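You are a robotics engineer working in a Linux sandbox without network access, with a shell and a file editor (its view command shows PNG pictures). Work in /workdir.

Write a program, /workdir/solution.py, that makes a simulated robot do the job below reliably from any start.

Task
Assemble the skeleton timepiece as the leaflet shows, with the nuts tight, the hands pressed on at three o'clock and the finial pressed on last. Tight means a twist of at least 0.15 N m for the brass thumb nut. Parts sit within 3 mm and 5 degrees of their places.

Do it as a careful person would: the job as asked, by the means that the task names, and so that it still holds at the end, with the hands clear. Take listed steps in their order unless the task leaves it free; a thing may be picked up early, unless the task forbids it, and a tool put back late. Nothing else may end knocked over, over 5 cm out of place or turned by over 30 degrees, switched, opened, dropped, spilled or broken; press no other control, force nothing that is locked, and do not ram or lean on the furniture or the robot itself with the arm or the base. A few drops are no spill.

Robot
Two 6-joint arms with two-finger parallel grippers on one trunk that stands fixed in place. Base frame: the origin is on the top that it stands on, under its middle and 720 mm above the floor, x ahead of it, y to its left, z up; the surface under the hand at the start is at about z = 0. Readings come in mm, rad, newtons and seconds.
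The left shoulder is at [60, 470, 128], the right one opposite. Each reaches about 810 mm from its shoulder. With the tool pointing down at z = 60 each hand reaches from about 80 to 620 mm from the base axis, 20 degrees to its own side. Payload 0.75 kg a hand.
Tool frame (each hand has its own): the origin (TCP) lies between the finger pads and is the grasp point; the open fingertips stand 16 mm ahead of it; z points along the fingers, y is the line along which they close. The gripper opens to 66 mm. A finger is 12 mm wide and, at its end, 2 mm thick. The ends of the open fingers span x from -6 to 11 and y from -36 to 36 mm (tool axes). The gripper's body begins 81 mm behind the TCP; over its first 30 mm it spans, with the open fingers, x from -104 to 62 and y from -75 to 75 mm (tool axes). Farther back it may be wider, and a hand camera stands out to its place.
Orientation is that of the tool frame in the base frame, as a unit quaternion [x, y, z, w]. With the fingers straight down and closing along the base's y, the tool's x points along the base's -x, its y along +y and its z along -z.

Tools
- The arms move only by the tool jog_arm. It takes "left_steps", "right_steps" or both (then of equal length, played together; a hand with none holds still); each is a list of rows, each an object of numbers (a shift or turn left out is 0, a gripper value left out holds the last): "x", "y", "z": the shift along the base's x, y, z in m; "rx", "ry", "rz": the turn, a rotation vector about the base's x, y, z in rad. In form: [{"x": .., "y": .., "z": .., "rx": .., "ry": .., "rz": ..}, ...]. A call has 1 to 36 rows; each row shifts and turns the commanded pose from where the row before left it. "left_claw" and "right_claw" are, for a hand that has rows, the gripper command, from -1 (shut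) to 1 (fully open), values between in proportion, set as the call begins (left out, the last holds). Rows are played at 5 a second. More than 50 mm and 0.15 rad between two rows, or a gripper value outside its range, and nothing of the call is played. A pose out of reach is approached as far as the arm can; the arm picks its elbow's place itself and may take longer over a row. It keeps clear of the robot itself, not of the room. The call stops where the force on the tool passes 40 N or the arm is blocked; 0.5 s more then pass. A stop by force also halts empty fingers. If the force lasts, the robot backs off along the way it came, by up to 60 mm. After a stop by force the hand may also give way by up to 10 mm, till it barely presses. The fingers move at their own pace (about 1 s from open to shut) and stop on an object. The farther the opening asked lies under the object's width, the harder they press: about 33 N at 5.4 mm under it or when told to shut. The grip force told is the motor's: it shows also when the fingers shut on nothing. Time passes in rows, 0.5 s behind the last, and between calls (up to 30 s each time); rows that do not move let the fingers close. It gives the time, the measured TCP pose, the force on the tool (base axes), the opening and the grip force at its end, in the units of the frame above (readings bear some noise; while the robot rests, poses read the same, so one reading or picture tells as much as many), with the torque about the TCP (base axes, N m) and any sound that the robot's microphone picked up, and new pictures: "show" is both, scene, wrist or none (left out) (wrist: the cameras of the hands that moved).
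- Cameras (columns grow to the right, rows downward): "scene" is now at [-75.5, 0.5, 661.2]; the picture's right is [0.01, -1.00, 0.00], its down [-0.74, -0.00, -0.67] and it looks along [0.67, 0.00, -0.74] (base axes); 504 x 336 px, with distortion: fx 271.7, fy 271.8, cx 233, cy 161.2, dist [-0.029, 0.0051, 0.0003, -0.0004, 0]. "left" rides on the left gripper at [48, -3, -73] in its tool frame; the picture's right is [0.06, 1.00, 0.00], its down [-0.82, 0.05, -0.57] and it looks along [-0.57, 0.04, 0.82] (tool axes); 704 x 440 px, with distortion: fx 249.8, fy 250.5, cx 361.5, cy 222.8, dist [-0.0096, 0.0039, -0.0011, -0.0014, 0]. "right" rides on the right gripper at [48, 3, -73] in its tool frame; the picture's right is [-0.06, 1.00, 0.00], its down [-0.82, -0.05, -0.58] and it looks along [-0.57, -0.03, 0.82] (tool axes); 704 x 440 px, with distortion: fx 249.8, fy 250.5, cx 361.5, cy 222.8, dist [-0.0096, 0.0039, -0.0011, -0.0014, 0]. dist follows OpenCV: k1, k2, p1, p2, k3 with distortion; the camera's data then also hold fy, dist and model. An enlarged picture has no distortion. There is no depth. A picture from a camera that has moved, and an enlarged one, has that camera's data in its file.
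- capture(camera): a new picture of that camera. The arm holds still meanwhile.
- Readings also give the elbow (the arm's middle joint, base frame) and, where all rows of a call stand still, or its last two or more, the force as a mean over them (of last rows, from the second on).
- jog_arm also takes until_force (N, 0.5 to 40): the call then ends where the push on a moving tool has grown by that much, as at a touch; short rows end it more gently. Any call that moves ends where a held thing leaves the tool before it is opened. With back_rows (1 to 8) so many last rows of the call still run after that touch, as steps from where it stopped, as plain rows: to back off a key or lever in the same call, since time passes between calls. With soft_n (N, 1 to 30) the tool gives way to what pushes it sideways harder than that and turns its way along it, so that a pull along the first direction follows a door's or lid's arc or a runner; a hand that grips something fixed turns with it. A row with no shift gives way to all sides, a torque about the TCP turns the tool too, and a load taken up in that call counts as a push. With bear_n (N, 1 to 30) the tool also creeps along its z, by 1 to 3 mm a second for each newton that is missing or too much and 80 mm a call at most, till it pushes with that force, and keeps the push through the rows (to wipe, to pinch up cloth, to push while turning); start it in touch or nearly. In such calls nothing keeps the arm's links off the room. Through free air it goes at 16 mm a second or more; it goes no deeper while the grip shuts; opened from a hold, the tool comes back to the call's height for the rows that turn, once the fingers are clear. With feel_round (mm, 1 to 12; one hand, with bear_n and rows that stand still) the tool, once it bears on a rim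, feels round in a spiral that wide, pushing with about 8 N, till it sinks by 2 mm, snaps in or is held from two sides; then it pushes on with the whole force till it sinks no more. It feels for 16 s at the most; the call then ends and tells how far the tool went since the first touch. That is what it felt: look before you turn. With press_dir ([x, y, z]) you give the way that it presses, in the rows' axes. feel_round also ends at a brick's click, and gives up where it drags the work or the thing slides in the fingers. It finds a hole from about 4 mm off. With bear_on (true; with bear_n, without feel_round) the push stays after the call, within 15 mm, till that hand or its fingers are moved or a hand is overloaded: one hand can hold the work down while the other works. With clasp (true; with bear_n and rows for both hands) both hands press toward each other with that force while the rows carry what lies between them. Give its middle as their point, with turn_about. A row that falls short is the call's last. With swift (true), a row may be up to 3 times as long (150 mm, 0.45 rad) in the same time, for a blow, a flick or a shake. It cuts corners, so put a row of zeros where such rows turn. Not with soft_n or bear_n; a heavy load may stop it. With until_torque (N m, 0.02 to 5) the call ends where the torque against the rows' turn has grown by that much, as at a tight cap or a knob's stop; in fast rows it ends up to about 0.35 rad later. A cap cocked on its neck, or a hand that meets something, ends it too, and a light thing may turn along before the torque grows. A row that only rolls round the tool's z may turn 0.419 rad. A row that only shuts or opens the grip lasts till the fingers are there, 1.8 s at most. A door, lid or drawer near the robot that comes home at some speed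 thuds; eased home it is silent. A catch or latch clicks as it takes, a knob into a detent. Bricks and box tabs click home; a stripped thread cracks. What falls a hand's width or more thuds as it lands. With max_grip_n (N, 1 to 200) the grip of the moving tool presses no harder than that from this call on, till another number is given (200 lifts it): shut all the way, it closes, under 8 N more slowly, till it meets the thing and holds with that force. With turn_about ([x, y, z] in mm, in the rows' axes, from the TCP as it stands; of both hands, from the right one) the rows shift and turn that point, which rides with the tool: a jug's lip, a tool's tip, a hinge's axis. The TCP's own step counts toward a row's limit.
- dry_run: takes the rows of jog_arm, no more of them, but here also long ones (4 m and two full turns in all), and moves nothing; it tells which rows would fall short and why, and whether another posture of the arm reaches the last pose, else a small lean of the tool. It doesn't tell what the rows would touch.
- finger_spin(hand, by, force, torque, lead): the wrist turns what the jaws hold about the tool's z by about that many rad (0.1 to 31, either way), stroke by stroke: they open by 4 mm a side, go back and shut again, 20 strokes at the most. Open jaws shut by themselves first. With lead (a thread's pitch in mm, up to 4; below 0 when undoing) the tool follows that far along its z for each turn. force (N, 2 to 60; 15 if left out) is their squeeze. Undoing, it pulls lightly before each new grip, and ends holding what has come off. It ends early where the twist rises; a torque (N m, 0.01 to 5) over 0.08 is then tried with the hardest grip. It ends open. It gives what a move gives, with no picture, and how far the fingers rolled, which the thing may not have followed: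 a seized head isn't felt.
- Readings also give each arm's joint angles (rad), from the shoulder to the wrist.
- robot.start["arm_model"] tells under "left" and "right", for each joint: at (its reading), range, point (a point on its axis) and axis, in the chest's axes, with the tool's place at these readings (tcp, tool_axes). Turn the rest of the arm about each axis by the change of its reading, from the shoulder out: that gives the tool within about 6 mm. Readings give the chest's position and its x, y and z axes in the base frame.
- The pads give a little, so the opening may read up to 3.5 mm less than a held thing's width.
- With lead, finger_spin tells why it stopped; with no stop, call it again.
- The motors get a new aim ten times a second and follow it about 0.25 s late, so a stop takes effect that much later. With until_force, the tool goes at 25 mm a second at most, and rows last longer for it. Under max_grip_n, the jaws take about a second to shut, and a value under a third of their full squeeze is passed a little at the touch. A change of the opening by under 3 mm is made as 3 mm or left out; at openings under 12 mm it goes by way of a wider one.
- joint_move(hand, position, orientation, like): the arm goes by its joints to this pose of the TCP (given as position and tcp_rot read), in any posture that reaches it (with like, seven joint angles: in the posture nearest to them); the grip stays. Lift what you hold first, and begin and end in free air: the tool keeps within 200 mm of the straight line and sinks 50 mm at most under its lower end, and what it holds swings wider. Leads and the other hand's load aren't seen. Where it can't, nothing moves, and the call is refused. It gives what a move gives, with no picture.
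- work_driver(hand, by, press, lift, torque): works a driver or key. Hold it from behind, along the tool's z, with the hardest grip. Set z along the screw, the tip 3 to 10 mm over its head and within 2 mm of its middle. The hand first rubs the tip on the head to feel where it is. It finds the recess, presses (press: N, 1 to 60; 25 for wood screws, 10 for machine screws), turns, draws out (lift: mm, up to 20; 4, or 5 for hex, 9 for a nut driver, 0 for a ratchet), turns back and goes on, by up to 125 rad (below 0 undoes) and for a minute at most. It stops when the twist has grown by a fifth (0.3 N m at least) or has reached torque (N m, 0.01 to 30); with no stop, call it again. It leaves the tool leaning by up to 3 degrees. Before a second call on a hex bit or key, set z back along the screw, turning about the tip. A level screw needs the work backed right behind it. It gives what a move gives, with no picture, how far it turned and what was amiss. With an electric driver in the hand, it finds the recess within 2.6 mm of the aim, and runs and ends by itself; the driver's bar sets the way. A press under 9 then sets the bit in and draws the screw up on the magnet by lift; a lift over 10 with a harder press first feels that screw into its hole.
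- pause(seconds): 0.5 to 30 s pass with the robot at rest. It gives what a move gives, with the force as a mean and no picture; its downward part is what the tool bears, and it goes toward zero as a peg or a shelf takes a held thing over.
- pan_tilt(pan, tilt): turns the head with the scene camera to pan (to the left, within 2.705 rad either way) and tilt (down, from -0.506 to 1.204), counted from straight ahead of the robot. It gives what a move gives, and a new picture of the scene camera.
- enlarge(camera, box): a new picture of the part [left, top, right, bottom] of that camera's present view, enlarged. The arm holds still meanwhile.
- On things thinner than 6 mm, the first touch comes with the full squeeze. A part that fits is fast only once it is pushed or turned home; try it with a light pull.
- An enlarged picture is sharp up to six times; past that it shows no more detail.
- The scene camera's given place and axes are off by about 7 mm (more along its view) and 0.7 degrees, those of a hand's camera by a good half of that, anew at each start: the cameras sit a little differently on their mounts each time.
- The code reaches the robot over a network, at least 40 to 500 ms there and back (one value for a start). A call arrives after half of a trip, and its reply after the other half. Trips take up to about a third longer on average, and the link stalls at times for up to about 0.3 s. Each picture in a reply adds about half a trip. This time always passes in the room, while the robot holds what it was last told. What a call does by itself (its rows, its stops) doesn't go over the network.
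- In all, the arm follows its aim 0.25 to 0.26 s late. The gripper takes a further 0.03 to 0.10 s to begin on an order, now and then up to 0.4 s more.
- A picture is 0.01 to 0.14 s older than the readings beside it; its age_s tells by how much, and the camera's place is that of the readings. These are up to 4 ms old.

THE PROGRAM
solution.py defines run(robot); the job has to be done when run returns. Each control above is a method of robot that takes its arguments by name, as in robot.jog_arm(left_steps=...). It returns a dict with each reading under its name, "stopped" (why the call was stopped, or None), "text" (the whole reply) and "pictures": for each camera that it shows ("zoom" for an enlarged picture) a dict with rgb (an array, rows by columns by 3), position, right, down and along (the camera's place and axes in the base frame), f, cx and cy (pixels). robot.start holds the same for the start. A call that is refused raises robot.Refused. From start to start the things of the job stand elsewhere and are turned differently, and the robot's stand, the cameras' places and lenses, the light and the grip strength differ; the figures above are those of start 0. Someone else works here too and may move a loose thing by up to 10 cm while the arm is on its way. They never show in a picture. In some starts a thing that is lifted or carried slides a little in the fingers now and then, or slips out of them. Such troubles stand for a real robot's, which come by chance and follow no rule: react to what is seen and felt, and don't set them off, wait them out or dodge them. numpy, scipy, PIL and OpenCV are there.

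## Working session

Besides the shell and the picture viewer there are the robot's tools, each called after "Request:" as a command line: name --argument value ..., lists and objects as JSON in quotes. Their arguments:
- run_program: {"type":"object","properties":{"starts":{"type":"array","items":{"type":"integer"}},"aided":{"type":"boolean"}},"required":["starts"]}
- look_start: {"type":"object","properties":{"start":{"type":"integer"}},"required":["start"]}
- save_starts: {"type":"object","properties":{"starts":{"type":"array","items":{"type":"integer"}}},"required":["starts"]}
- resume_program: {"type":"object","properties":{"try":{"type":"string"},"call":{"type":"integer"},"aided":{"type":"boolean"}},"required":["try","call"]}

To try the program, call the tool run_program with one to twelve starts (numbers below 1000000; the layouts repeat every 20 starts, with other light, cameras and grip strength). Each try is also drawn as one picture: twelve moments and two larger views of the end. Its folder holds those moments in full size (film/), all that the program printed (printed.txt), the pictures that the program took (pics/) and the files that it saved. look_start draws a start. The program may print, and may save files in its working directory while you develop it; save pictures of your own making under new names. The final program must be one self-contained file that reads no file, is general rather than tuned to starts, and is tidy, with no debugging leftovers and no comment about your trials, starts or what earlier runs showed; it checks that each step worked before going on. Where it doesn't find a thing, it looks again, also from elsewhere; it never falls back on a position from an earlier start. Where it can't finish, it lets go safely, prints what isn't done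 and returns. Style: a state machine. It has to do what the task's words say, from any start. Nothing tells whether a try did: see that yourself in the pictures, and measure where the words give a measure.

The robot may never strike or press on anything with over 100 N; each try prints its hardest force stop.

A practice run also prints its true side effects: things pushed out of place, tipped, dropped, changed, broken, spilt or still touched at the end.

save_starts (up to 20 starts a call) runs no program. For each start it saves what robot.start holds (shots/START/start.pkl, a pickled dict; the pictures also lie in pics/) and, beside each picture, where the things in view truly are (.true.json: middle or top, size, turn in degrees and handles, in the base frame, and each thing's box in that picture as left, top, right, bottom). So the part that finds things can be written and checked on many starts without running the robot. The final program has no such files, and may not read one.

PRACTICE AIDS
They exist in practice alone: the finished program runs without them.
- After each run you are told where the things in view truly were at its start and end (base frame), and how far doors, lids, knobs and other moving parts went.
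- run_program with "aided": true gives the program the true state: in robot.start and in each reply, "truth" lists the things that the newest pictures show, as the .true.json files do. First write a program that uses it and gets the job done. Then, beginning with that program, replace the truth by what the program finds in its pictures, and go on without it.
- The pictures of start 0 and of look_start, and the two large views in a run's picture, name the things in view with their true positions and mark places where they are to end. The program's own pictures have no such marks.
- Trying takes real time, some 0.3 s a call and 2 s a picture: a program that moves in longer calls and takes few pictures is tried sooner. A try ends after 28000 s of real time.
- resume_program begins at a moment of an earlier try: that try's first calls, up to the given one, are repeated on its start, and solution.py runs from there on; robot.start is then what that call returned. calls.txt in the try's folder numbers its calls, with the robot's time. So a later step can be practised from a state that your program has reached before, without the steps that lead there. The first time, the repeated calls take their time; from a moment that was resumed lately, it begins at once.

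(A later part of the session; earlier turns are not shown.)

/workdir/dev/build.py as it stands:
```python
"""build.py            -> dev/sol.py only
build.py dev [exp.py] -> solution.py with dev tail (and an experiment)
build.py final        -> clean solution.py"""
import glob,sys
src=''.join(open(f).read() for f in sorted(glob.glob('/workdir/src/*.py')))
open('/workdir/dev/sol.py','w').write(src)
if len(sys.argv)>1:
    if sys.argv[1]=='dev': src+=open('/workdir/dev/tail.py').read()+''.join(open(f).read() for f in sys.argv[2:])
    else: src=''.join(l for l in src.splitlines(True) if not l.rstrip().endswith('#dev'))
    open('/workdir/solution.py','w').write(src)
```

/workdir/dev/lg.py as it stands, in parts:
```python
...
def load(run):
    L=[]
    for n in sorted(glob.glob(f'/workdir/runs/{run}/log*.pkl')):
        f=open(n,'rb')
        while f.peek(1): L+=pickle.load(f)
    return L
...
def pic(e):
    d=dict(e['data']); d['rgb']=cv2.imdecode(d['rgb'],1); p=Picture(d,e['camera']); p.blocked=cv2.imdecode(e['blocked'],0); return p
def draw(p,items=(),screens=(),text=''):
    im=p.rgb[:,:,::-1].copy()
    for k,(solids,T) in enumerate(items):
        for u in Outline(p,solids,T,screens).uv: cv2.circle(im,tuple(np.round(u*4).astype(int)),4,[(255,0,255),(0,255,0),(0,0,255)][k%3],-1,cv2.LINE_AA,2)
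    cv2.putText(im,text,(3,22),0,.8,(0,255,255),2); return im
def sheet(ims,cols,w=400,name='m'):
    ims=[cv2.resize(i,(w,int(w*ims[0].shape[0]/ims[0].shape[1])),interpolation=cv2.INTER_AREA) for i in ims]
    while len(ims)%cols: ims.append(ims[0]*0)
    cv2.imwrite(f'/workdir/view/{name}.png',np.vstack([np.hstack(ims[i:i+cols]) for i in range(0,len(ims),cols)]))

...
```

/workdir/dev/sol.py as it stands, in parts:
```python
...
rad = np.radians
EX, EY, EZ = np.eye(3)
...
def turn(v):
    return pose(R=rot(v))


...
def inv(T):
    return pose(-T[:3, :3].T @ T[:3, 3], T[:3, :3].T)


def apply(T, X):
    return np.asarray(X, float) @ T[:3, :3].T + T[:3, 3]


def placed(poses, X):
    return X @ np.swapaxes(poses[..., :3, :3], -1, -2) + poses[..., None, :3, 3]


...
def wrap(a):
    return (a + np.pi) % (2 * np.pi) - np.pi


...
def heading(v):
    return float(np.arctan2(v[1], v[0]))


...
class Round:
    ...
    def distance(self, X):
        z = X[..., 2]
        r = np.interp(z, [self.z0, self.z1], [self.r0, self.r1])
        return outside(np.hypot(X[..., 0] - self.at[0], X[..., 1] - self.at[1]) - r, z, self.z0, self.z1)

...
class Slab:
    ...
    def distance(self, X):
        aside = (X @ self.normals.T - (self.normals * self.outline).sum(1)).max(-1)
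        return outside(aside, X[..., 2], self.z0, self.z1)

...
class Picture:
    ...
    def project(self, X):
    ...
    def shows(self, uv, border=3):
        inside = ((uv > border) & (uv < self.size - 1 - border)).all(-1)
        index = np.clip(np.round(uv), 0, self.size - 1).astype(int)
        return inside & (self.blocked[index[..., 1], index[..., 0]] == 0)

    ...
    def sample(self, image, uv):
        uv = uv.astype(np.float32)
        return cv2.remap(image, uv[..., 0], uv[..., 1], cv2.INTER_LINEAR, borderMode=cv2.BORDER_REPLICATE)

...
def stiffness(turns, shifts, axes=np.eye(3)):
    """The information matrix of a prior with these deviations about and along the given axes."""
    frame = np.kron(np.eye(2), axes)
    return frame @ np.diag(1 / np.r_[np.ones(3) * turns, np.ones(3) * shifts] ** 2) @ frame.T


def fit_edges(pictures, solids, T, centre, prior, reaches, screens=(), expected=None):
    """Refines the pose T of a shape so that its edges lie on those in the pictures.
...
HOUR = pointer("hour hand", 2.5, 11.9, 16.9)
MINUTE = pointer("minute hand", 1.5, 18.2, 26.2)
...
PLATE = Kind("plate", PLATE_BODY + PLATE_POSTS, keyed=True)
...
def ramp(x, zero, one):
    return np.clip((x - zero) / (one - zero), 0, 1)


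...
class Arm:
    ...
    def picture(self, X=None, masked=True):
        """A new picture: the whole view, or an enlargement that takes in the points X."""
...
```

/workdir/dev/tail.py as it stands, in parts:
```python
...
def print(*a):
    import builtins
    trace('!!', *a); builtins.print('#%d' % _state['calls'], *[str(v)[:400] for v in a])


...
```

View /workdir/view/m.png

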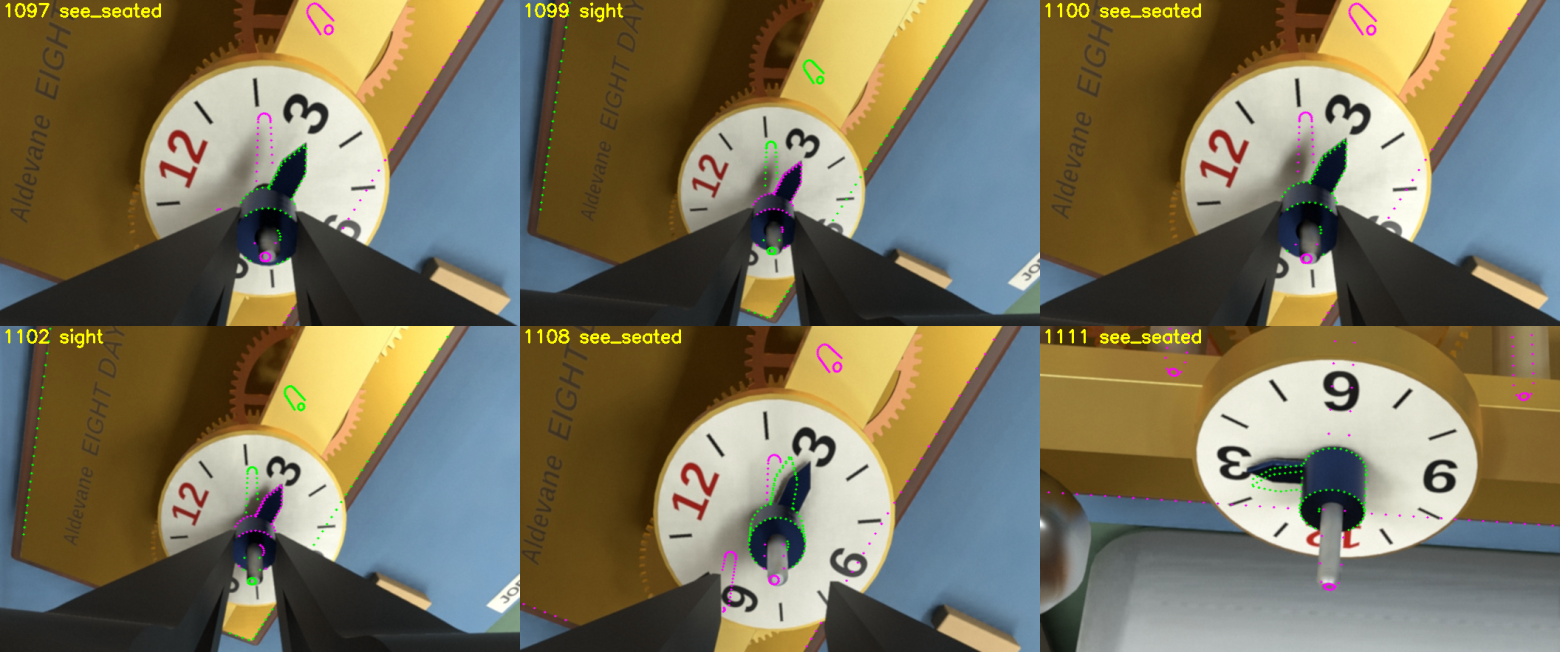

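```bash
cd /workdir; cat src/c_picture.py | sed -n 1,197p; cat dev/lg.py
```

```text
# ---------------------------------------------------------------- pictures

class Picture:
    """A picture with its lens and the best known pose of its camera."""

    def __init__(self, data, camera):
        self.rgb = np.asarray(data["rgb"])
        self.camera = camera
        self.f = np.array([data["f"], data.get("fy", data["f"])], float)
        self.centre = np.array([data["cx"], data["cy"]], float)
        self.dist = data.get("dist")
        self.size = np.array(self.rgb.shape[1::-1])
        self.blocked = np.zeros(self.rgb.shape[:2], np.uint8)
        self.slopes = {}

    @cached_property
    def tone(self):
        return cv2.GaussianBlur(np.sqrt(self.rgb.astype(np.float32) + 12) * 20, (0, 0), 0.9)

    @property
    def eye(self):
        return self.camera[:3, 3]

    def project(self, X):
        X = (np.asarray(X, float) - self.eye) @ self.camera[:3, :3]
        depth = np.maximum(X[..., 2], 1.0)
        x, y = X[..., 0] / depth, X[..., 1] / depth
        if self.dist is not None:
            k1, k2, p1, p2 = self.dist[:4]
            r = np.minimum(x * x + y * y, 4.0)
            k = 1 + k1 * r + k2 * r * r
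            x, y = x * k + 2 * p1 * x * y + p2 * (r + 2 * x * x), y * k + p1 * (r + 2 * y * y) + 2 * p2 * x * y
        return np.stack([x, y], -1) * self.f + self.centre

    def rays(self, uv):
        xy = (np.atleast_2d(uv).astype(float) - self.centre) / self.f
        if self.dist is not None:
            xy = cv2.undistortPoints(xy[:, None], np.eye(3), np.array(self.dist, float))[:, 0]
        return unit(np.c_[xy, np.ones(len(xy))] @ self.camera[:3, :3].T)

    def on_level(self, uv, z):
        rays = self.rays(uv)
        return self.eye + rays * ((z - self.eye[2]) / np.minimum(rays[:, 2], -0.05))[:, None]

    def scale(self, point):
        """Pixels per mm at a point."""
        return self.f[0] / max((point - self.eye) @ self.camera[:3, 2], 10.0)

    def shows(self, uv, border=3):
        inside = ((uv > border) & (uv < self.size - 1 - border)).all(-1)
        index = np.clip(np.round(uv), 0, self.size - 1).astype(int)
        return inside & (self.blocked[index[..., 1], index[..., 0]] == 0)

    def covers(self, corners, point, margin):
        """Whether a point is seen within so many mm of a convex body."""
        hull = cv2.convexHull(self.project(corners).astype(np.float32))
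        return cv2.pointPolygonTest(hull, tuple(self.project(point)), True) > -margin * self.scale(point)

    def block(self, corners):
        """Leaves out the part of the picture that a convex body covers."""
        hull = cv2.convexHull(np.clip(self.project(corners), -2e4, 2e4).astype(np.int32))
        cv2.fillConvexPoly(self.blocked, hull, 1)

    def sample(self, image, uv):
        uv = uv.astype(np.float32)
        return cv2.remap(image, uv[..., 0], uv[..., 1], cv2.INTER_LINEAR, borderMode=cv2.BORDER_REPLICATE)

    def slope(self, step):
        """Edge directions (as doubled angles, saturating with contrast) at 1 / step of the size."""
        if step not in self.slopes:
            small = cv2.GaussianBlur(self.tone, (0, 0), 0.6 * step)[::step, ::step]
            gx, gy = (cv2.Sobel(small, cv2.CV_32F, i, 1 - i, scale=0.125) for i in (1, 0))
            c, s = (gx * gx - gy * gy).sum(2), 2 * (gx * gy).sum(2)
            power = np.hypot(c, s) + 1e-6
            gain = (self.blocked[::step, ::step] == 0) / (np.sqrt(power) * (np.sqrt(power) + 5))
            self.slopes[step] = np.dstack([c * gain, s * gain]).astype(np.float32)
        return self.slopes[step]

    def nearest_edges(self, uv, normals, reach):
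        """For each point, the offset along its normal to the likeliest edge, and that edge's strength."""
        k = np.arange(-reach - 1.5, reach + 1.51, 0.5)
        line = uv[:, None] + k[None, :, None] * normals[:, None]
        side = 1.2 * normals[:, None, ::-1] * [-1, 1]
        before, middle, after = (self.sample(self.tone, line + o * side) for o in (-1, 0, 1))
        profile = (before + middle + after) / 3
        g = np.linalg.norm(profile[:, 2:] - profile[:, :-2], axis=2)
        askew = np.linalg.norm(after - before, axis=2)[:, 2:-2] / 2.4
        k, inner = k[2:-2], g[:, 1:-1]
        peak = (inner >= g[:, :-2]) & (inner >= g[:, 2:]) & (askew < 0.8 * inner)
        merit = np.where(peak, inner / (inner + 12) * np.exp(-0.5 * (k / (0.7 * reach)) ** 2), 0)
        i, j = np.arange(len(uv)), merit.argmax(1)
        a, b, c = g[i, j], g[i, j + 1], g[i, j + 2]
        offset = k[j] + np.clip(0.25 * (a - c) / np.minimum(a - 2 * b + c, -1e-6), -0.3, 0.3)
        return offset, np.where(merit[i, j] > 0, b, 0)


class Outline:
    """The edges that a shape at pose T should show in one picture."""

    def __init__(self, picture, solids, T, screens=()):
        X, tangents, firm = visible_edges(solids, T, picture.eye)
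        X, tangents = apply(T, X), tangents @ T[:3, :3].T
        uv = picture.project(X)
        seen = picture.shows(uv)
        for other, where in screens:
            seen[seen] = ~hidden(other, where, X[seen], picture.eye, 0.8)
        self.X, self.uv, self.firm = X[seen], uv[seen], firm[seen]
        along = unit(picture.project(self.X + 0.05 * tangents[seen]) - self.uv)
        self.normals = along[:, ::-1] * [-1, 1]
        self.picture = picture

    def best_shift(self, reach, step):
        """The shift in pixels, within reach, that lays the outline on edges, and how well it does."""
        if len(self.uv) < 8:
            return np.zeros(2), -1.0
        field = self.picture.slope(step)
        n = int(np.ceil(reach / step))
        field = cv2.copyMakeBorder(field, n + 1, n + 1, n + 1, n + 1, cv2.BORDER_CONSTANT)
        doubled = np.c_[self.normals[:, 0] ** 2 - self.normals[:, 1] ** 2, 2 * self.normals.prod(1)].astype(np.float32)
        total = np.zeros((2 * n + 1, 2 * n + 1), np.float32)
        for (u, v), d in zip(np.round(self.uv / step).astype(int) + 1, doubled):
            total += field[v:v + 2 * n + 1, u:u + 2 * n + 1] @ d
        v, u = np.unravel_index(total.argmax(), total.shape)
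        return (np.array([u, v]) - n) * float(step), float(total[v, u]) / (len(self.uv) + 10)

    def measure(self, reach, pivot):
        """Offsets to the picture's edges (pixels), their weights, and their rates under a twist."""
        picture = self.picture
        if len(self.uv) == 0:
            return np.zeros(0), np.zeros(0), np.zeros((0, 6))
        offset, strength = picture.nearest_edges(self.uv, self.normals, reach)
        weight = np.where(strength > 2.5, strength / (strength + 6), 0)
        rate = np.stack([((picture.project(self.X + 0.01 * e) - self.uv) * self.normals).sum(1) * 100
                         for e in (EX, EY, EZ)], 1)
        return offset, weight, np.c_[cross(self.X - pivot, rate), rate]


class Fit:
    """A shape's pose as fitted to edges, the share of its outline that met one, and its information matrix."""

    def __init__(self, T, support, information, pivot, count):
        self.T, self.support, self.information, self.pivot, self.count = T, support, information, pivot, count


def stiffness(turns, shifts, axes=np.eye(3)):
    """The information matrix of a prior with these deviations about and along the given axes."""
    frame = np.kron(np.eye(2), axes)
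    return frame @ np.diag(1 / np.r_[np.ones(3) * turns, np.ones(3) * shifts] ** 2) @ frame.T


def fit_edges(pictures, solids, T, centre, prior, reaches, screens=(), expected=None):
    """Refines the pose T of a shape so that its edges lie on those in the pictures.

    `centre` is the point of the shape that it turns about, `prior` holds it near the
    pose `expected`, and `reaches` lists how far edges are sought in each round (pixels).
    """
    expected = T if expected is None else expected
    for reach in reaches:
        pivot = apply(T, centre)
        outlines = [Outline(picture, solids, T, screens) for picture in pictures]
        offset, weight, J = (np.concatenate(m) for m in zip(*[outline.measure(reach, pivot) for outline in outlines]))
        error = np.r_[rotvec(T[:3, :3] @ expected[:3, :3].T), pivot - apply(expected, centre)]
        twist = np.zeros(6)
        for spread in (max(reach / 2, 0.8), max(reach / 4, 0.6), max(reach / 6, 0.5)):
            w = weight / (1 + ((J @ twist - offset) / spread) ** 2) ** 2 / (1 + spread ** 2)
            information = J.T @ (J * w[:, None])
            twist = np.linalg.solve(information + prior, J.T @ (w * offset) - prior @ error)
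        T = moved(T, twist, pivot)
    met = (weight > 0) * np.exp(-0.5 * (J @ twist - offset) ** 2)
    due = np.where(np.concatenate([outline.firm for outline in outlines]), 1, 0.35)
    return Fit(T, float(met @ due / (due @ due + 5)), information, apply(T, centre), len(offset))


def seek_edges(picture, solids, guesses, centre, prior, reach, screens=(), keep=3, expected=None, enough=0.7):
    """Slides each guessed pose across the view by up to `reach` mm, and refines the best few.

    A fit with less than `enough` support is tried again a little nearer and farther.
    """
    scale = picture.scale(apply(guesses[0], centre))
    step = int(np.clip(round(0.35 * scale), 1, 4))
    ranked = []
    for T in guesses:
        shift, merit = Outline(picture, solids, T, screens).best_shift(reach * scale, step)
        point = apply(T, centre)
        ray = picture.rays(picture.project(point) + shift)[0]
        ranked.append((merit, pose(picture.eye + ray * np.linalg.norm(point - picture.eye) - point) @ T))
    ranked.sort(key=lambda item: -item[0])
    reaches = (2 + 1.5 * step, 2 + step, 3, 2, 2)
    fits = [fit_edges([picture], solids, T, centre, prior, reaches, screens, expected) for _, T in ranked[:keep]]
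    best = max(fits, key=lambda fit: fit.support)
    if best.support >= enough:
        return best
    guesses = [pose((best.pivot - picture.eye) * share) @ best.T for share in (-0.036, -0.024, -0.012, 0.012, 0.024, 0.036)]
    other = seek_edges(picture, solids, guesses, centre, prior, 1.5, screens, 3, expected, 0)
    return other if other.support > best.support + 0.05 else best


import sys; sys.path.insert(0,'/workdir/dev')
import os; os.environ["OPENBLAS_NUM_THREADS"]="1"
from sol import *
import pickle,time,glob
np.set_printoptions(suppress=True,linewidth=170,precision=2)
def load(run):
    L=[]
    for n in sorted(glob.glob(f'/workdir/runs/{run}/log*.pkl')):
        f=open(n,'rb')
        while f.peek(1): L+=pickle.load(f)
    return L
def calls(run): return pickle.load(open(f'/workdir/runs/{run}/calls.pkl','rb'))
def pic(e):
    d=dict(e['data']); d['rgb']=cv2.imdecode(d['rgb'],1); p=Picture(d,e['camera']); p.blocked=cv2.imdecode(e['blocked'],0); return p
def draw(p,items=(),screens=(),text=''):
    im=p.rgb[:,:,::-1].copy()
    for k,(solids,T) in enumerate(items):
        for u in Outline(p,solids,T,screens).uv: cv2.circle(im,tuple(np.round(u*4).astype(int)),4,[(255,0,255),(0,255,0),(0,0,255)][k%3],-1,cv2.LINE_AA,2)
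    cv2.putText(im,text,(3,22),0,.8,(0,255,255),2); return im
def sheet(ims,cols,w=400,name='m'):
    ims=[cv2.resize(i,(w,int(w*ims[0].shape[0]/ims[0].shape[1])),interpolation=cv2.INTER_AREA) for i in ims]
    while len(ims)%cols: ims.append(ims[0]*0)
    cv2.imwrite(f'/workdir/view/{name}.png',np.vstack([np.hstack(ims[i:i+cols]) for i in range(0,len(ims),cols)]))

def plate_true(s):
    s%=20
    return pose([368 if s==18 else 418,-50 if s in(4,11) else 50 if s in(12,15) else 0,36])
```

```bash
cd /workdir/dev
python build.py; cat > t41.py <<'EOF'
from lg import *
def turn_hand(picture, kind, T):
    blade = kind.solids[0]
    X = np.array([[x, y, blade.z1] for x in np.arange(7.5, 27, 0.5) for y in np.arange(-2.25, 2.3, 0.3)])
    X = X[blade.distance(X - 0.5*EZ) <= 0]
    poses = np.array([T @ turn(EZ * yaw) for yaw in np.arange(-0.45, 0.451, 0.01)])
    uv = picture.project(placed(poses, X))
    light, seen = np.log(picture.sample(picture.rgb[..., 0].astype(np.float32), uv) + 15), picture.shows(uv)
    return poses[(((light * seen).sum(1) + 20 * light.max()) / (seen.sum(1) + 20)).argmin()], seen.mean()
for run in sorted(glob.glob('/workdir/runs/04[356]_start*')):
    run=os.path.basename(run); out=[]
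    for e in load(run):
        if e['tag']!='see_seated': continue
        M=dict(e.get('marks',[]))
        for k,nm,y0 in (HOUR,'short hour pointer',-90),(MINUTE,'long minute pointer',0):
            if k.name in M and 'plate' in M:
                T=M[k.name]; P=M['plate']; p=pic(e)
                U,s=turn_hand(p,k,T)
                f=fit_edges([p],k.solids,U,k.centre,stiffness([0.02,0.02,0.1],[1,1,3]),(3,2,2),[(PLATE.solids,P)])
                yw=lambda T:np.degrees(wrap(heading((inv(P)@T)[:3,0])-rad(y0)))
                tr=[t['yaw']+90 for t in e['truth'] or [] if t['name']==nm]
                out.append('%s%d:%.0f/%.0f/%.0f%s'%(k.name[0],e['call'],yw(T),yw(U),yw(f.T),'(%d)'%tr[0] if tr else ''))
    print(run,' '.join(out),flush=True)
EOF
time python t41.py
```

```text
043_start21 h1097:0/0/-0(0) h1100:-0/-0/0(0) h1105:0/0/0(0) h1110:17/0/0(0) h1113:2/2/2(0) m1143:0/0/0(0) m1148:0/0/0(0) m1152:-2/-2/-2(-1) m1173:-2/19/19(-1)
043_start22 h994:-0/-0/-0(-1) h997:0/0/0(0) h1003:0/0/0(0) m1054:0/0/0 m1057:0/0/0 m1065:1/1/1 m1069:-1/-1/-1 m1089:-1/-19/-20
043_start24 
043_start30 h1216:-1/1/1(0) h1219:1/2/2(1) h1222:-1/1/0(0) h1229:-1/-0/-1(-1) m1270:6/6/6(5) m1273:2/2/2(1) m1276:1/1/1(0) m1282:0/0/0(0)
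043_start32 h1316:17/25/25(3) h1319:-16/-7/-6(-13) h1322:7/33/33(-3) h1325:-1/25/26(-9) h1328:16/32/31(-6) h1331:-11/-33/-33(-20) h1334:-17/-9/-9(-9) h1337:-7/-7/-7(4) h1344:10/16/16(13) h1347:8/8/8(6) h1350:2/3/2(0) h1353:0/1/0(-2) h1356:-2/3/2(1) h1359:1/6/6(3) h1362:-1/5/4(4) h1365:5/4/6(3) h1368:-2/2/2(0) h1371:-3/2/3(2) h1377:3/3/2(3) h1380:18/6/7(3) h1383:-0/-26/-26(3)
043_start33 
043_start36 h1064:0/0/0(0) h1067:-0/-0/-0(0) h1072:-0/0/-0(-1) m1103:0/0/0(0) m1108:-1/-1/-1(-2) m1111:-1/-1/-1(-2) m1115:-3/-3/-3(-2) m1128:-0/-0/-0(-1) m1135:-2/-2/-2(-2)
043_start37 h1110:0/3/2(1) h1113:0/2/1(1) h1122:5/5/4(4) h1125:1/1/0(0) h1129:10/1/1(24) h1134:23/23/23(22) h1138:12/21/21(22) h1172:12/24/24(35) h1192:23/30/29(42) h1208:27/32/33(43) h1228:26/31/31(43)
045_start44 h1134:0/2/0(1) h1137:1/2/1(1) h1142:0/5/5(1) m1232:0/0/0 m1238:-1/-1/-1
045_start54 h1184:-0/-0/-0(0) h1187:-0/-0/-0(0) h1194:1/1/1(1) m1246:-0/-0/-0(-1) m1249:-0/-0/-0(-1) m1259:-1/-1/-1(-1)
045_start55 h1148:-1/-1/-1(0) h1151:-0/-0/-0(1) h1157:0/0/0(1) m1209:0/0/0(0) m1216:-0/-0/-0(0)
045_start58 h1227:1/0/-0(0) h1230:0/-0/-0(0) h1237:-0/-1/-1(-1) h1240:-2/-2/-2(-2) h1243:-1/-1/-1(-2) h1247:-2/-2/-1(-2) m1274:0/0/0(0) m1280:-0/-0/-0(0)
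045_start59 h1104:0/0/0(0) h1107:0/0/0(0) h1122:-1/-1/-1(-2) m1148:0/0/0 m1151:0/0/0 m1160:-1/-1/-1
045_start72 h1175:-0/-0/-0(0) h1178:0/0/0(1) h1185:-0/-0/0(0) m1231:0/0/0 m1237:0/0/0
045_start73 h1255:-0/1/-0(1) h1258:-0/2/0(1) h1264:-0/7/8(1) m1301:-0/-0/-0 m1304:-0/-0/-0 m1309:-1/-1/-1 m1314:-1/-1/-1
045_start77 h1143:-0/-0/-0(-1) h1146:-0/-0/-0(-1) h1153:-19/-1/-2(-1) h1156:3/-2/-1(-1) m1225:-0/-0/-0(0) m1228:-1/-1/-1(0) m1240:1/1/1(0)
046_start105 h1080:0/0/0 h1083:-0/-0/-1 h1088:2/2/2 h1091:1/0/0 h1095:-1/-0/0 h1117:-1/-0/1 m1163:-0/-0/-0 m1166:-0/-0/-0 m1174:1/1/1
046_start107 h1097:-1/0/-0 h1100:-0/1/0 h1108:15/1/-0 h1111:14/-0/1 m1145:-0/-0/0 m1150:-0/-0/-0
046_start108 h1321:-0/0/-0 h1324:1/1/1 h1331:1/1/1 m1426:-0/-0/-0 m1433:-0/-0/-0
046_start109 h1025:0/0/-0 h1028:1/-0/1 h1035:0/0/1 m1065:-0/-0/-0 m1068:0/0/0 m1074:-0/-0/-0
046_start111 h1127:-0/-0/-0 h1130:-0/-0/-0 h1140:0/0/0 m1190:0/0/0 m1193:-0/-0/-0 m1201:0/0/0
046_start112 h1164:-0/-0/-0 h1167:0/0/0 h1175:0/0/1 m1250:0/0/0 m1258:0/0/0
046_start117 h1148:-0/1/-0 h1151:-0/1/-0 h1158:1/1/1 m1272:-0/-0/-0 m1280:0/0/0
046_start118 
real	0m4.449s
user	0m3.469s
sys	0m0.859s
```

```bash
cd /workdir/dev; cat > t42.py <<'EOF'
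from lg import *
def paleness(picture, kind, T):
    """How much of a clock hand's blade, at pose T, is not dark in the picture."""
    if kind not in (HOUR, MINUTE):
        return 0
    blade = kind.solids[0]
    X = np.array([[x, y, blade.z1] for x in np.arange(7.5, 27, 0.5) for y in np.arange(-2, 2.1, 0.5)])
    uv = picture.project(apply(T, X[blade.distance(X - 0.7 * EZ) < -0.3]))[None]
    return np.mean(ramp(picture.sample(picture.rgb[..., 0], uv), 60, 120) * picture.shows(uv))
ims=[]
for run in sorted(glob.glob('/workdir/runs/04[356]_start*')):
    run=os.path.basename(run); out=[]
    for e in load(run):
        if e['tag']!='see_seated': continue
        M=dict(e.get('marks',[]))
        for k,nm,y0 in (HOUR,'short hour pointer',-90),(MINUTE,'long minute pointer',0):
            if k.name in M and 'plate' in M:
                T=M[k.name]; P=M['plate']; p=pic(e)
                F=[fit_edges([p],k.solids,T@turn(EZ*y),k.centre,stiffness([0.02,0.02,0.1],[1,1,3]),(3,2,2),[(PLATE.solids,P)]) for y in np.arange(-10,11)*0.035]
                f=max(F,key=lambda f:f.support-0.5*paleness(p,k,f.T))
                yw=lambda T:np.degrees(wrap(heading((inv(P)@T)[:3,0])-rad(y0)))
                tr=[t['yaw']+90 for t in e['truth'] or [] if t['name']==nm]
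                if abs(yw(T)-yw(f.T))>1.5 or tr and abs(tr[0]-yw(f.T))>2 or paleness(p,k,f.T)>0.15:
                    out.append('%s%d:%.0f/%.0f%s[%.2f %.2f]'%(k.name[0],e['call'],yw(T),yw(f.T),'(%d)'%tr[0] if tr else '',paleness(p,k,T),paleness(p,k,f.T)))
                    if run not in('043_start32','043_start37') or len(out)<3: ims.append(draw(p,[(k.solids,T),(k.solids,f.T)],text=run+' %d'%e['call']))
    if out: print(run,' '.join(out),flush=True)
sheet(ims[:16],4,400)
EOF
time python t42.py; grep -n "class Slab" -A32 ../src/b_shapes.py
```

```text
043_start21 h1097:0/-0(0)[1.00 1.00] h1100:-0/0(0)[1.00 1.00] h1105:0/1(0)[1.00 1.00] h1110:17/0(0)[0.98 1.00] h1113:2/3(0)[1.00 0.99] m1143:0/0(0)[1.00 1.00] m1148:0/0(0)[1.00 1.00] m1152:-2/-2(-1)[1.00 1.00] m1173:-2/-1(-1)[0.97 0.98]
043_start22 h994:-0/-0(-1)[1.00 1.00] h997:0/0(0)[1.00 1.00] h1003:0/1(0)[1.00 1.00] m1054:0/0[1.00 1.00] m1057:0/0[1.00 1.00] m1065:1/1[1.00 1.00] m1069:-1/-0[1.00 1.00] m1089:-1/-1[0.97 0.95]
043_start30 h1216:-1/-1(0)[1.00 1.00] h1219:1/0(1)[1.00 1.00] h1222:-1/-1(0)[1.00 1.00] h1229:-1/-2(-1)[1.00 1.00] m1270:6/6(5)[0.98 0.98] m1273:2/2(1)[0.99 0.99] m1276:1/1(0)[0.99 0.99] m1282:0/0(0)[1.00 1.00]
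043_start32 h1316:17/17(3)[1.00 1.00] h1319:-16/-10(-13)[0.99 0.97] h1322:7/7(-3)[1.00 1.00] h1325:-1/-1(-9)[0.98 0.98] h1328:16/0(-6)[0.99 0.96] h1331:-11/6(-20)[0.95 0.99] h1334:-17/-17(-9)[0.99 1.00] h1337:-7/-7(4)[0.93 0.93] h1344:10/16(13)[0.82 0.82] h1347:8/8(6)[0.91 0.90] h1350:2/2(0)[0.98 0.98] h1353:0/0(-2)[1.00 1.00] h1356:-2/-2(1)[0.91 0.92] h1359:1/0(3)[0.91 0.91] h1362:-1/-1(4)[0.70 0.70] h1365:5/-15(3)[0.95 0.56] h1368:-2/-15(0)[0.87 0.52] h1371:-3/-22(2)[0.81 0.49] h1377:3/2(3)[0.66 0.66] h1380:18/18(3)[1.00 1.00] h1383:-0/21(3)[1.00 1.00]
043_start36 h1064:0/0(0)[1.00 1.00] h1067:-0/-0(0)[1.00 1.00] h1072:-0/-0(-1)[1.00 1.00] m1103:0/0(0)[0.99 0.99] m1108:-1/-1(-2)[1.00 1.00] m1111:-1/-1(-2)[1.00 1.00] m1115:-3/-3(-2)[1.00 1.00] m1128:-0/-0(-1)[1.00 1.00] m1135:-2/-2(-2)[1.00 1.00]
043_start37 h1110:0/0(1)[0.99 0.99] h1113:0/0(1)[1.00 1.00] h1122:5/5(4)[0.98 0.98] h1125:1/1(0)[0.99 0.99] h1129:10/-12(24)[1.00 0.21] h1134:23/23(22)[0.99 0.99] h1138:12/23(22)[0.96 0.99] h1172:12/24(35)[0.90 0.94] h1192:23/31(42)[0.89 0.96] h1208:27/33(43)[0.88 0.95] h1228:26/32(43)[0.89 0.95]
045_start44 h1134:0/0(1)[1.00 1.00] h1137:1/1(1)[1.00 1.00] h1142:0/0(1)[0.85 0.85] m1232:0/0[1.00 1.00] m1238:-1/-1[1.00 1.00]
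045_start54 h1184:-0/-0(0)[1.00 1.00] h1187:-0/-0(0)[1.00 1.00] h1194:1/1(1)[1.00 1.00] m1246:-0/-0(-1)[1.00 1.00] m1249:-0/-0(-1)[1.00 1.00] m1259:-1/-1(-1)[1.00 1.00]
045_start55 h1148:-1/-1(0)[1.00 1.00] h1151:-0/-0(1)[0.99 0.99] h1157:0/0(1)[1.00 1.00] m1209:0/0(0)[1.00 1.00] m1216:-0/-0(0)[1.00 1.00]
045_start58 h1227:1/-0(0)[1.00 1.00] h1230:0/-0(0)[1.00 1.00] h1237:-0/-0(-1)[0.93 0.93] h1240:-2/17(-2)[0.91 0.39] h1243:-1/15(-2)[0.89 0.34] h1247:-2/-1(-2)[1.00 1.00] m1274:0/0(0)[1.00 1.00] m1280:-0/-0(0)[1.00 1.00]
045_start59 h1104:0/0(0)[1.00 1.00] h1107:0/0(0)[1.00 1.00] h1122:-1/-1(-2)[1.00 1.00] m1148:0/0[1.00 1.00] m1151:0/0[1.00 1.00] m1160:-1/-1[1.00 1.00]
045_start72 h1175:-0/-0(0)[1.00 1.00] h1178:0/0(1)[1.00 1.00] h1185:-0/0(0)[1.00 1.00] m1231:0/0[1.00 1.00] m1237:0/0[1.00 1.00]
045_start73 h1255:-0/-0(1)[1.00 1.00] h1258:-0/-0(1)[1.00 1.00] h1264:-0/-0(1)[0.59 0.60] m1301:-0/-0[1.00 1.00] m1304:-0/-0[1.00 1.00] m1309:-1/-1[1.00 1.00] m1314:-1/-1[1.00 1.00]
045_start77 h1143:-0/-0(-1)[1.00 1.00] h1146:-0/16(-1)[1.00 0.75] h1153:-19/-2(-1)[0.97 1.00] h1156:3/-0(-1)[0.98 1.00] m1225:-0/-0(0)[1.00 1.00] m1228:-1/-1(0)[1.00 1.00] m1240:1/1(0)[1.00 1.00]
046_start105 h1080:0/0[1.00 1.00] h1083:-0/-1[1.00 1.00] h1088:2/22[0.95 0.32] h1091:1/21[0.96 0.30] h1095:-1/0[1.00 1.00] h1117:-1/1[1.00 1.00] m1163:-0/-0[1.00 1.00] m1166:-0/-0[1.00 1.00] m1174:1/1[1.00 1.00]
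046_start107 h1097:-1/-1[1.00 1.00] h1100:-0/-0[1.00 1.00] h1108:15/-0[0.84 1.00] h1111:14/2[0.98 0.99] m1145:-0/0[1.00 1.00] m1150:-0/-0[1.00 1.00]
046_start108 h1321:-0/-0[1.00 1.00] h1324:1/1[1.00 1.00] h1331:1/1[1.00 1.00] m1426:-0/-0[1.00 1.00] m1433:-0/-0[1.00 1.00]
046_start109 h1025:0/0[1.00 1.00] h1028:1/1[1.00 1.00] h1035:0/1[1.00 1.00] m1065:-0/-0[1.00 1.00] m1068:0/0[1.00 1.00] m1074:-0/-0[1.00 1.00]
046_start111 h1127:-0/-0[1.00 1.00] h1130:-0/0[1.00 1.00] h1140:0/0[1.00 1.00] m1190:0/0[1.00 1.00] m1193:-0/-0[1.00 1.00] m1201:0/0[1.00 1.00]
046_start112 h1164:-0/-0[1.00 1.00] h1167:0/0[1.00 1.00] h1175:0/1[1.00 1.00] m1250:0/0[1.00 1.00] m1258:0/0[1.00 1.00]
046_start117 h1148:-0/-0[1.00 1.00] h1151:-0/-0[1.00 1.00] h1158:1/0[1.00 1.00] m1272:-0/-0[1.00 1.00] m1280:0/0[1.00 1.00]
77:class Slab:
78-    """A convex outline (counter-clockwise), drawn out from z0 to z1."""
79-    bore = 0.0
80-
81-    def __init__(self, colour, z0, z1, outline, step=1.5):
82-        self.colour, self.z0, self.z1, self.step = colour, z0, z1, step
83-        self.outline = np.c_[np.array(outline, float), np.zeros(len(outline))]
84-        self.sides = np.roll(self.outline, -1, axis=0) - self.outline
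85-        self.normals = unit(cross(self.sides, EZ))
86-
87-    def edges(self, eye):
88-        found = []
89-        for A, side in zip(self.outline, self.sides):
90-            n = max(1, int(np.linalg.norm(side) / self.step))
91-            X = A + side * (np.arange(n)[:, None] + 0.5) / n
92-            found += [(X + EZ * z, np.tile(unit(side), (n, 1))) for z in (self.z0, self.z1)]
93-        return found
94-
95-    def hides(self, X, eye, margin):
96-        N = np.vstack([self.normals, EZ, -EZ])
97-        limit = np.r_[(self.normals * self.outline).sum(1), self.z1, -self.z0] + margin
98-        rate, room = (eye - X) @ N.T, limit - X @ N.T
99-        t = room / np.where(np.abs(rate) < 1e-9, 1e-9, rate)
100-        lo, hi = np.where(rate < -1e-9, t, 0).max(1), np.where(rate >= -1e-9, t, 1).min(1)
101-        return np.maximum(lo, 0) < np.minimum(hi, 1)
102-
103-    def distance(self, X):
104-        aside = (X @ self.normals.T - (self.normals * self.outline).sum(1)).max(-1)
105-        return outside(aside, X[..., 2], self.z0, self.z1)
106-
107-    def corners(self):
108-        return np.vstack([self.outline + EZ * self.z0, self.outline + EZ * self.z1])
109-
real	0m27.390s
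user	0m26.909s
sys	0m0.321s
```

View /workdir/view/m.png

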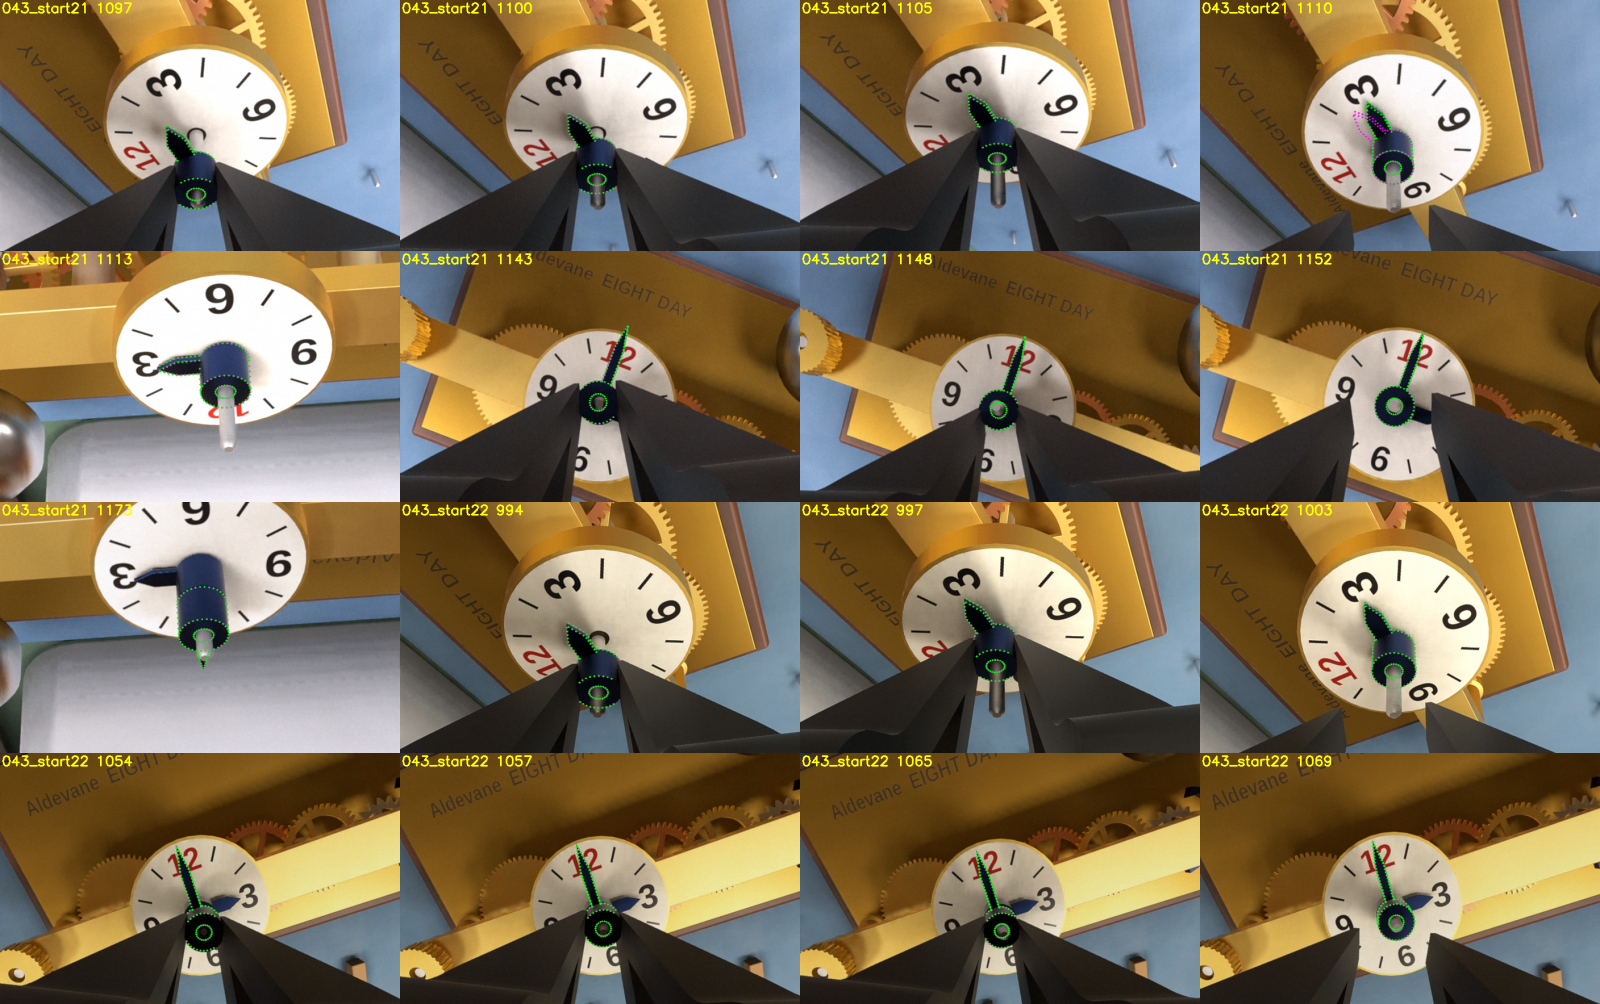

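```bash
cd /workdir/dev; sed -i 's/picture.sample(picture.rgb\[..., 0\], uv), 60, 120)/picture.sample(picture.rgb[..., 0], uv).astype(float), 60, 120)/' t42.py; time python t42.py
```

```text
043_start21 h1110:17/0(0)[0.69 0.00] h1113:2/2(0)[0.00 0.00] m1173:-2/16(-1)[0.87 0.32]
043_start22 m1089:-1/-19[0.84 0.22]
043_start32 h1316:17/17(3)[1.00 1.00] h1319:-16/-12(-13)[0.84 0.80] h1322:7/7(-3)[1.00 1.00] h1325:-1/1(-9)[0.89 0.89] h1328:16/0(-6)[0.95 0.87] h1331:-11/-29(-20)[0.77 0.05] h1334:-17/-7(-9)[0.27 0.00] h1337:-7/-7(4)[0.01 0.01] h1344:10/16(13)[0.31 0.08] h1347:8/8(6)[0.03 0.03] h1350:2/2(0)[0.00 0.00] h1353:0/0(-2)[0.00 0.00] h1356:-2/1(1)[0.11 0.00] h1359:1/3(3)[0.11 0.05] h1362:-1/4(4)[0.14 0.05] h1365:5/6(3)[0.00 0.00] h1368:-2/-6(0)[0.06 0.04] h1371:-3/-3(2)[0.03 0.03] h1377:3/2(3)[0.23 0.25] h1380:18/18(3)[1.00 1.00] h1383:-0/21(3)[1.00 1.00]
043_start37 h1129:10/10(24)[0.00 0.00] h1138:12/23(22)[0.13 0.01] h1172:12/24(35)[0.34 0.09] h1192:23/31(42)[0.22 0.11] h1208:27/33(43)[0.19 0.14] h1228:26/32(43)[0.23 0.11]
045_start77 h1153:-19/-2(-1)[0.74 0.00] h1156:3/-0(-1)[0.22 0.00]
046_start105 h1117:-1/1[0.00 0.00]
046_start107 h1108:15/-0[0.39 0.00] h1111:14/2[0.57 0.00]
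real	0m30.057s
user	0m28.940s
sys	0m0.257s
```

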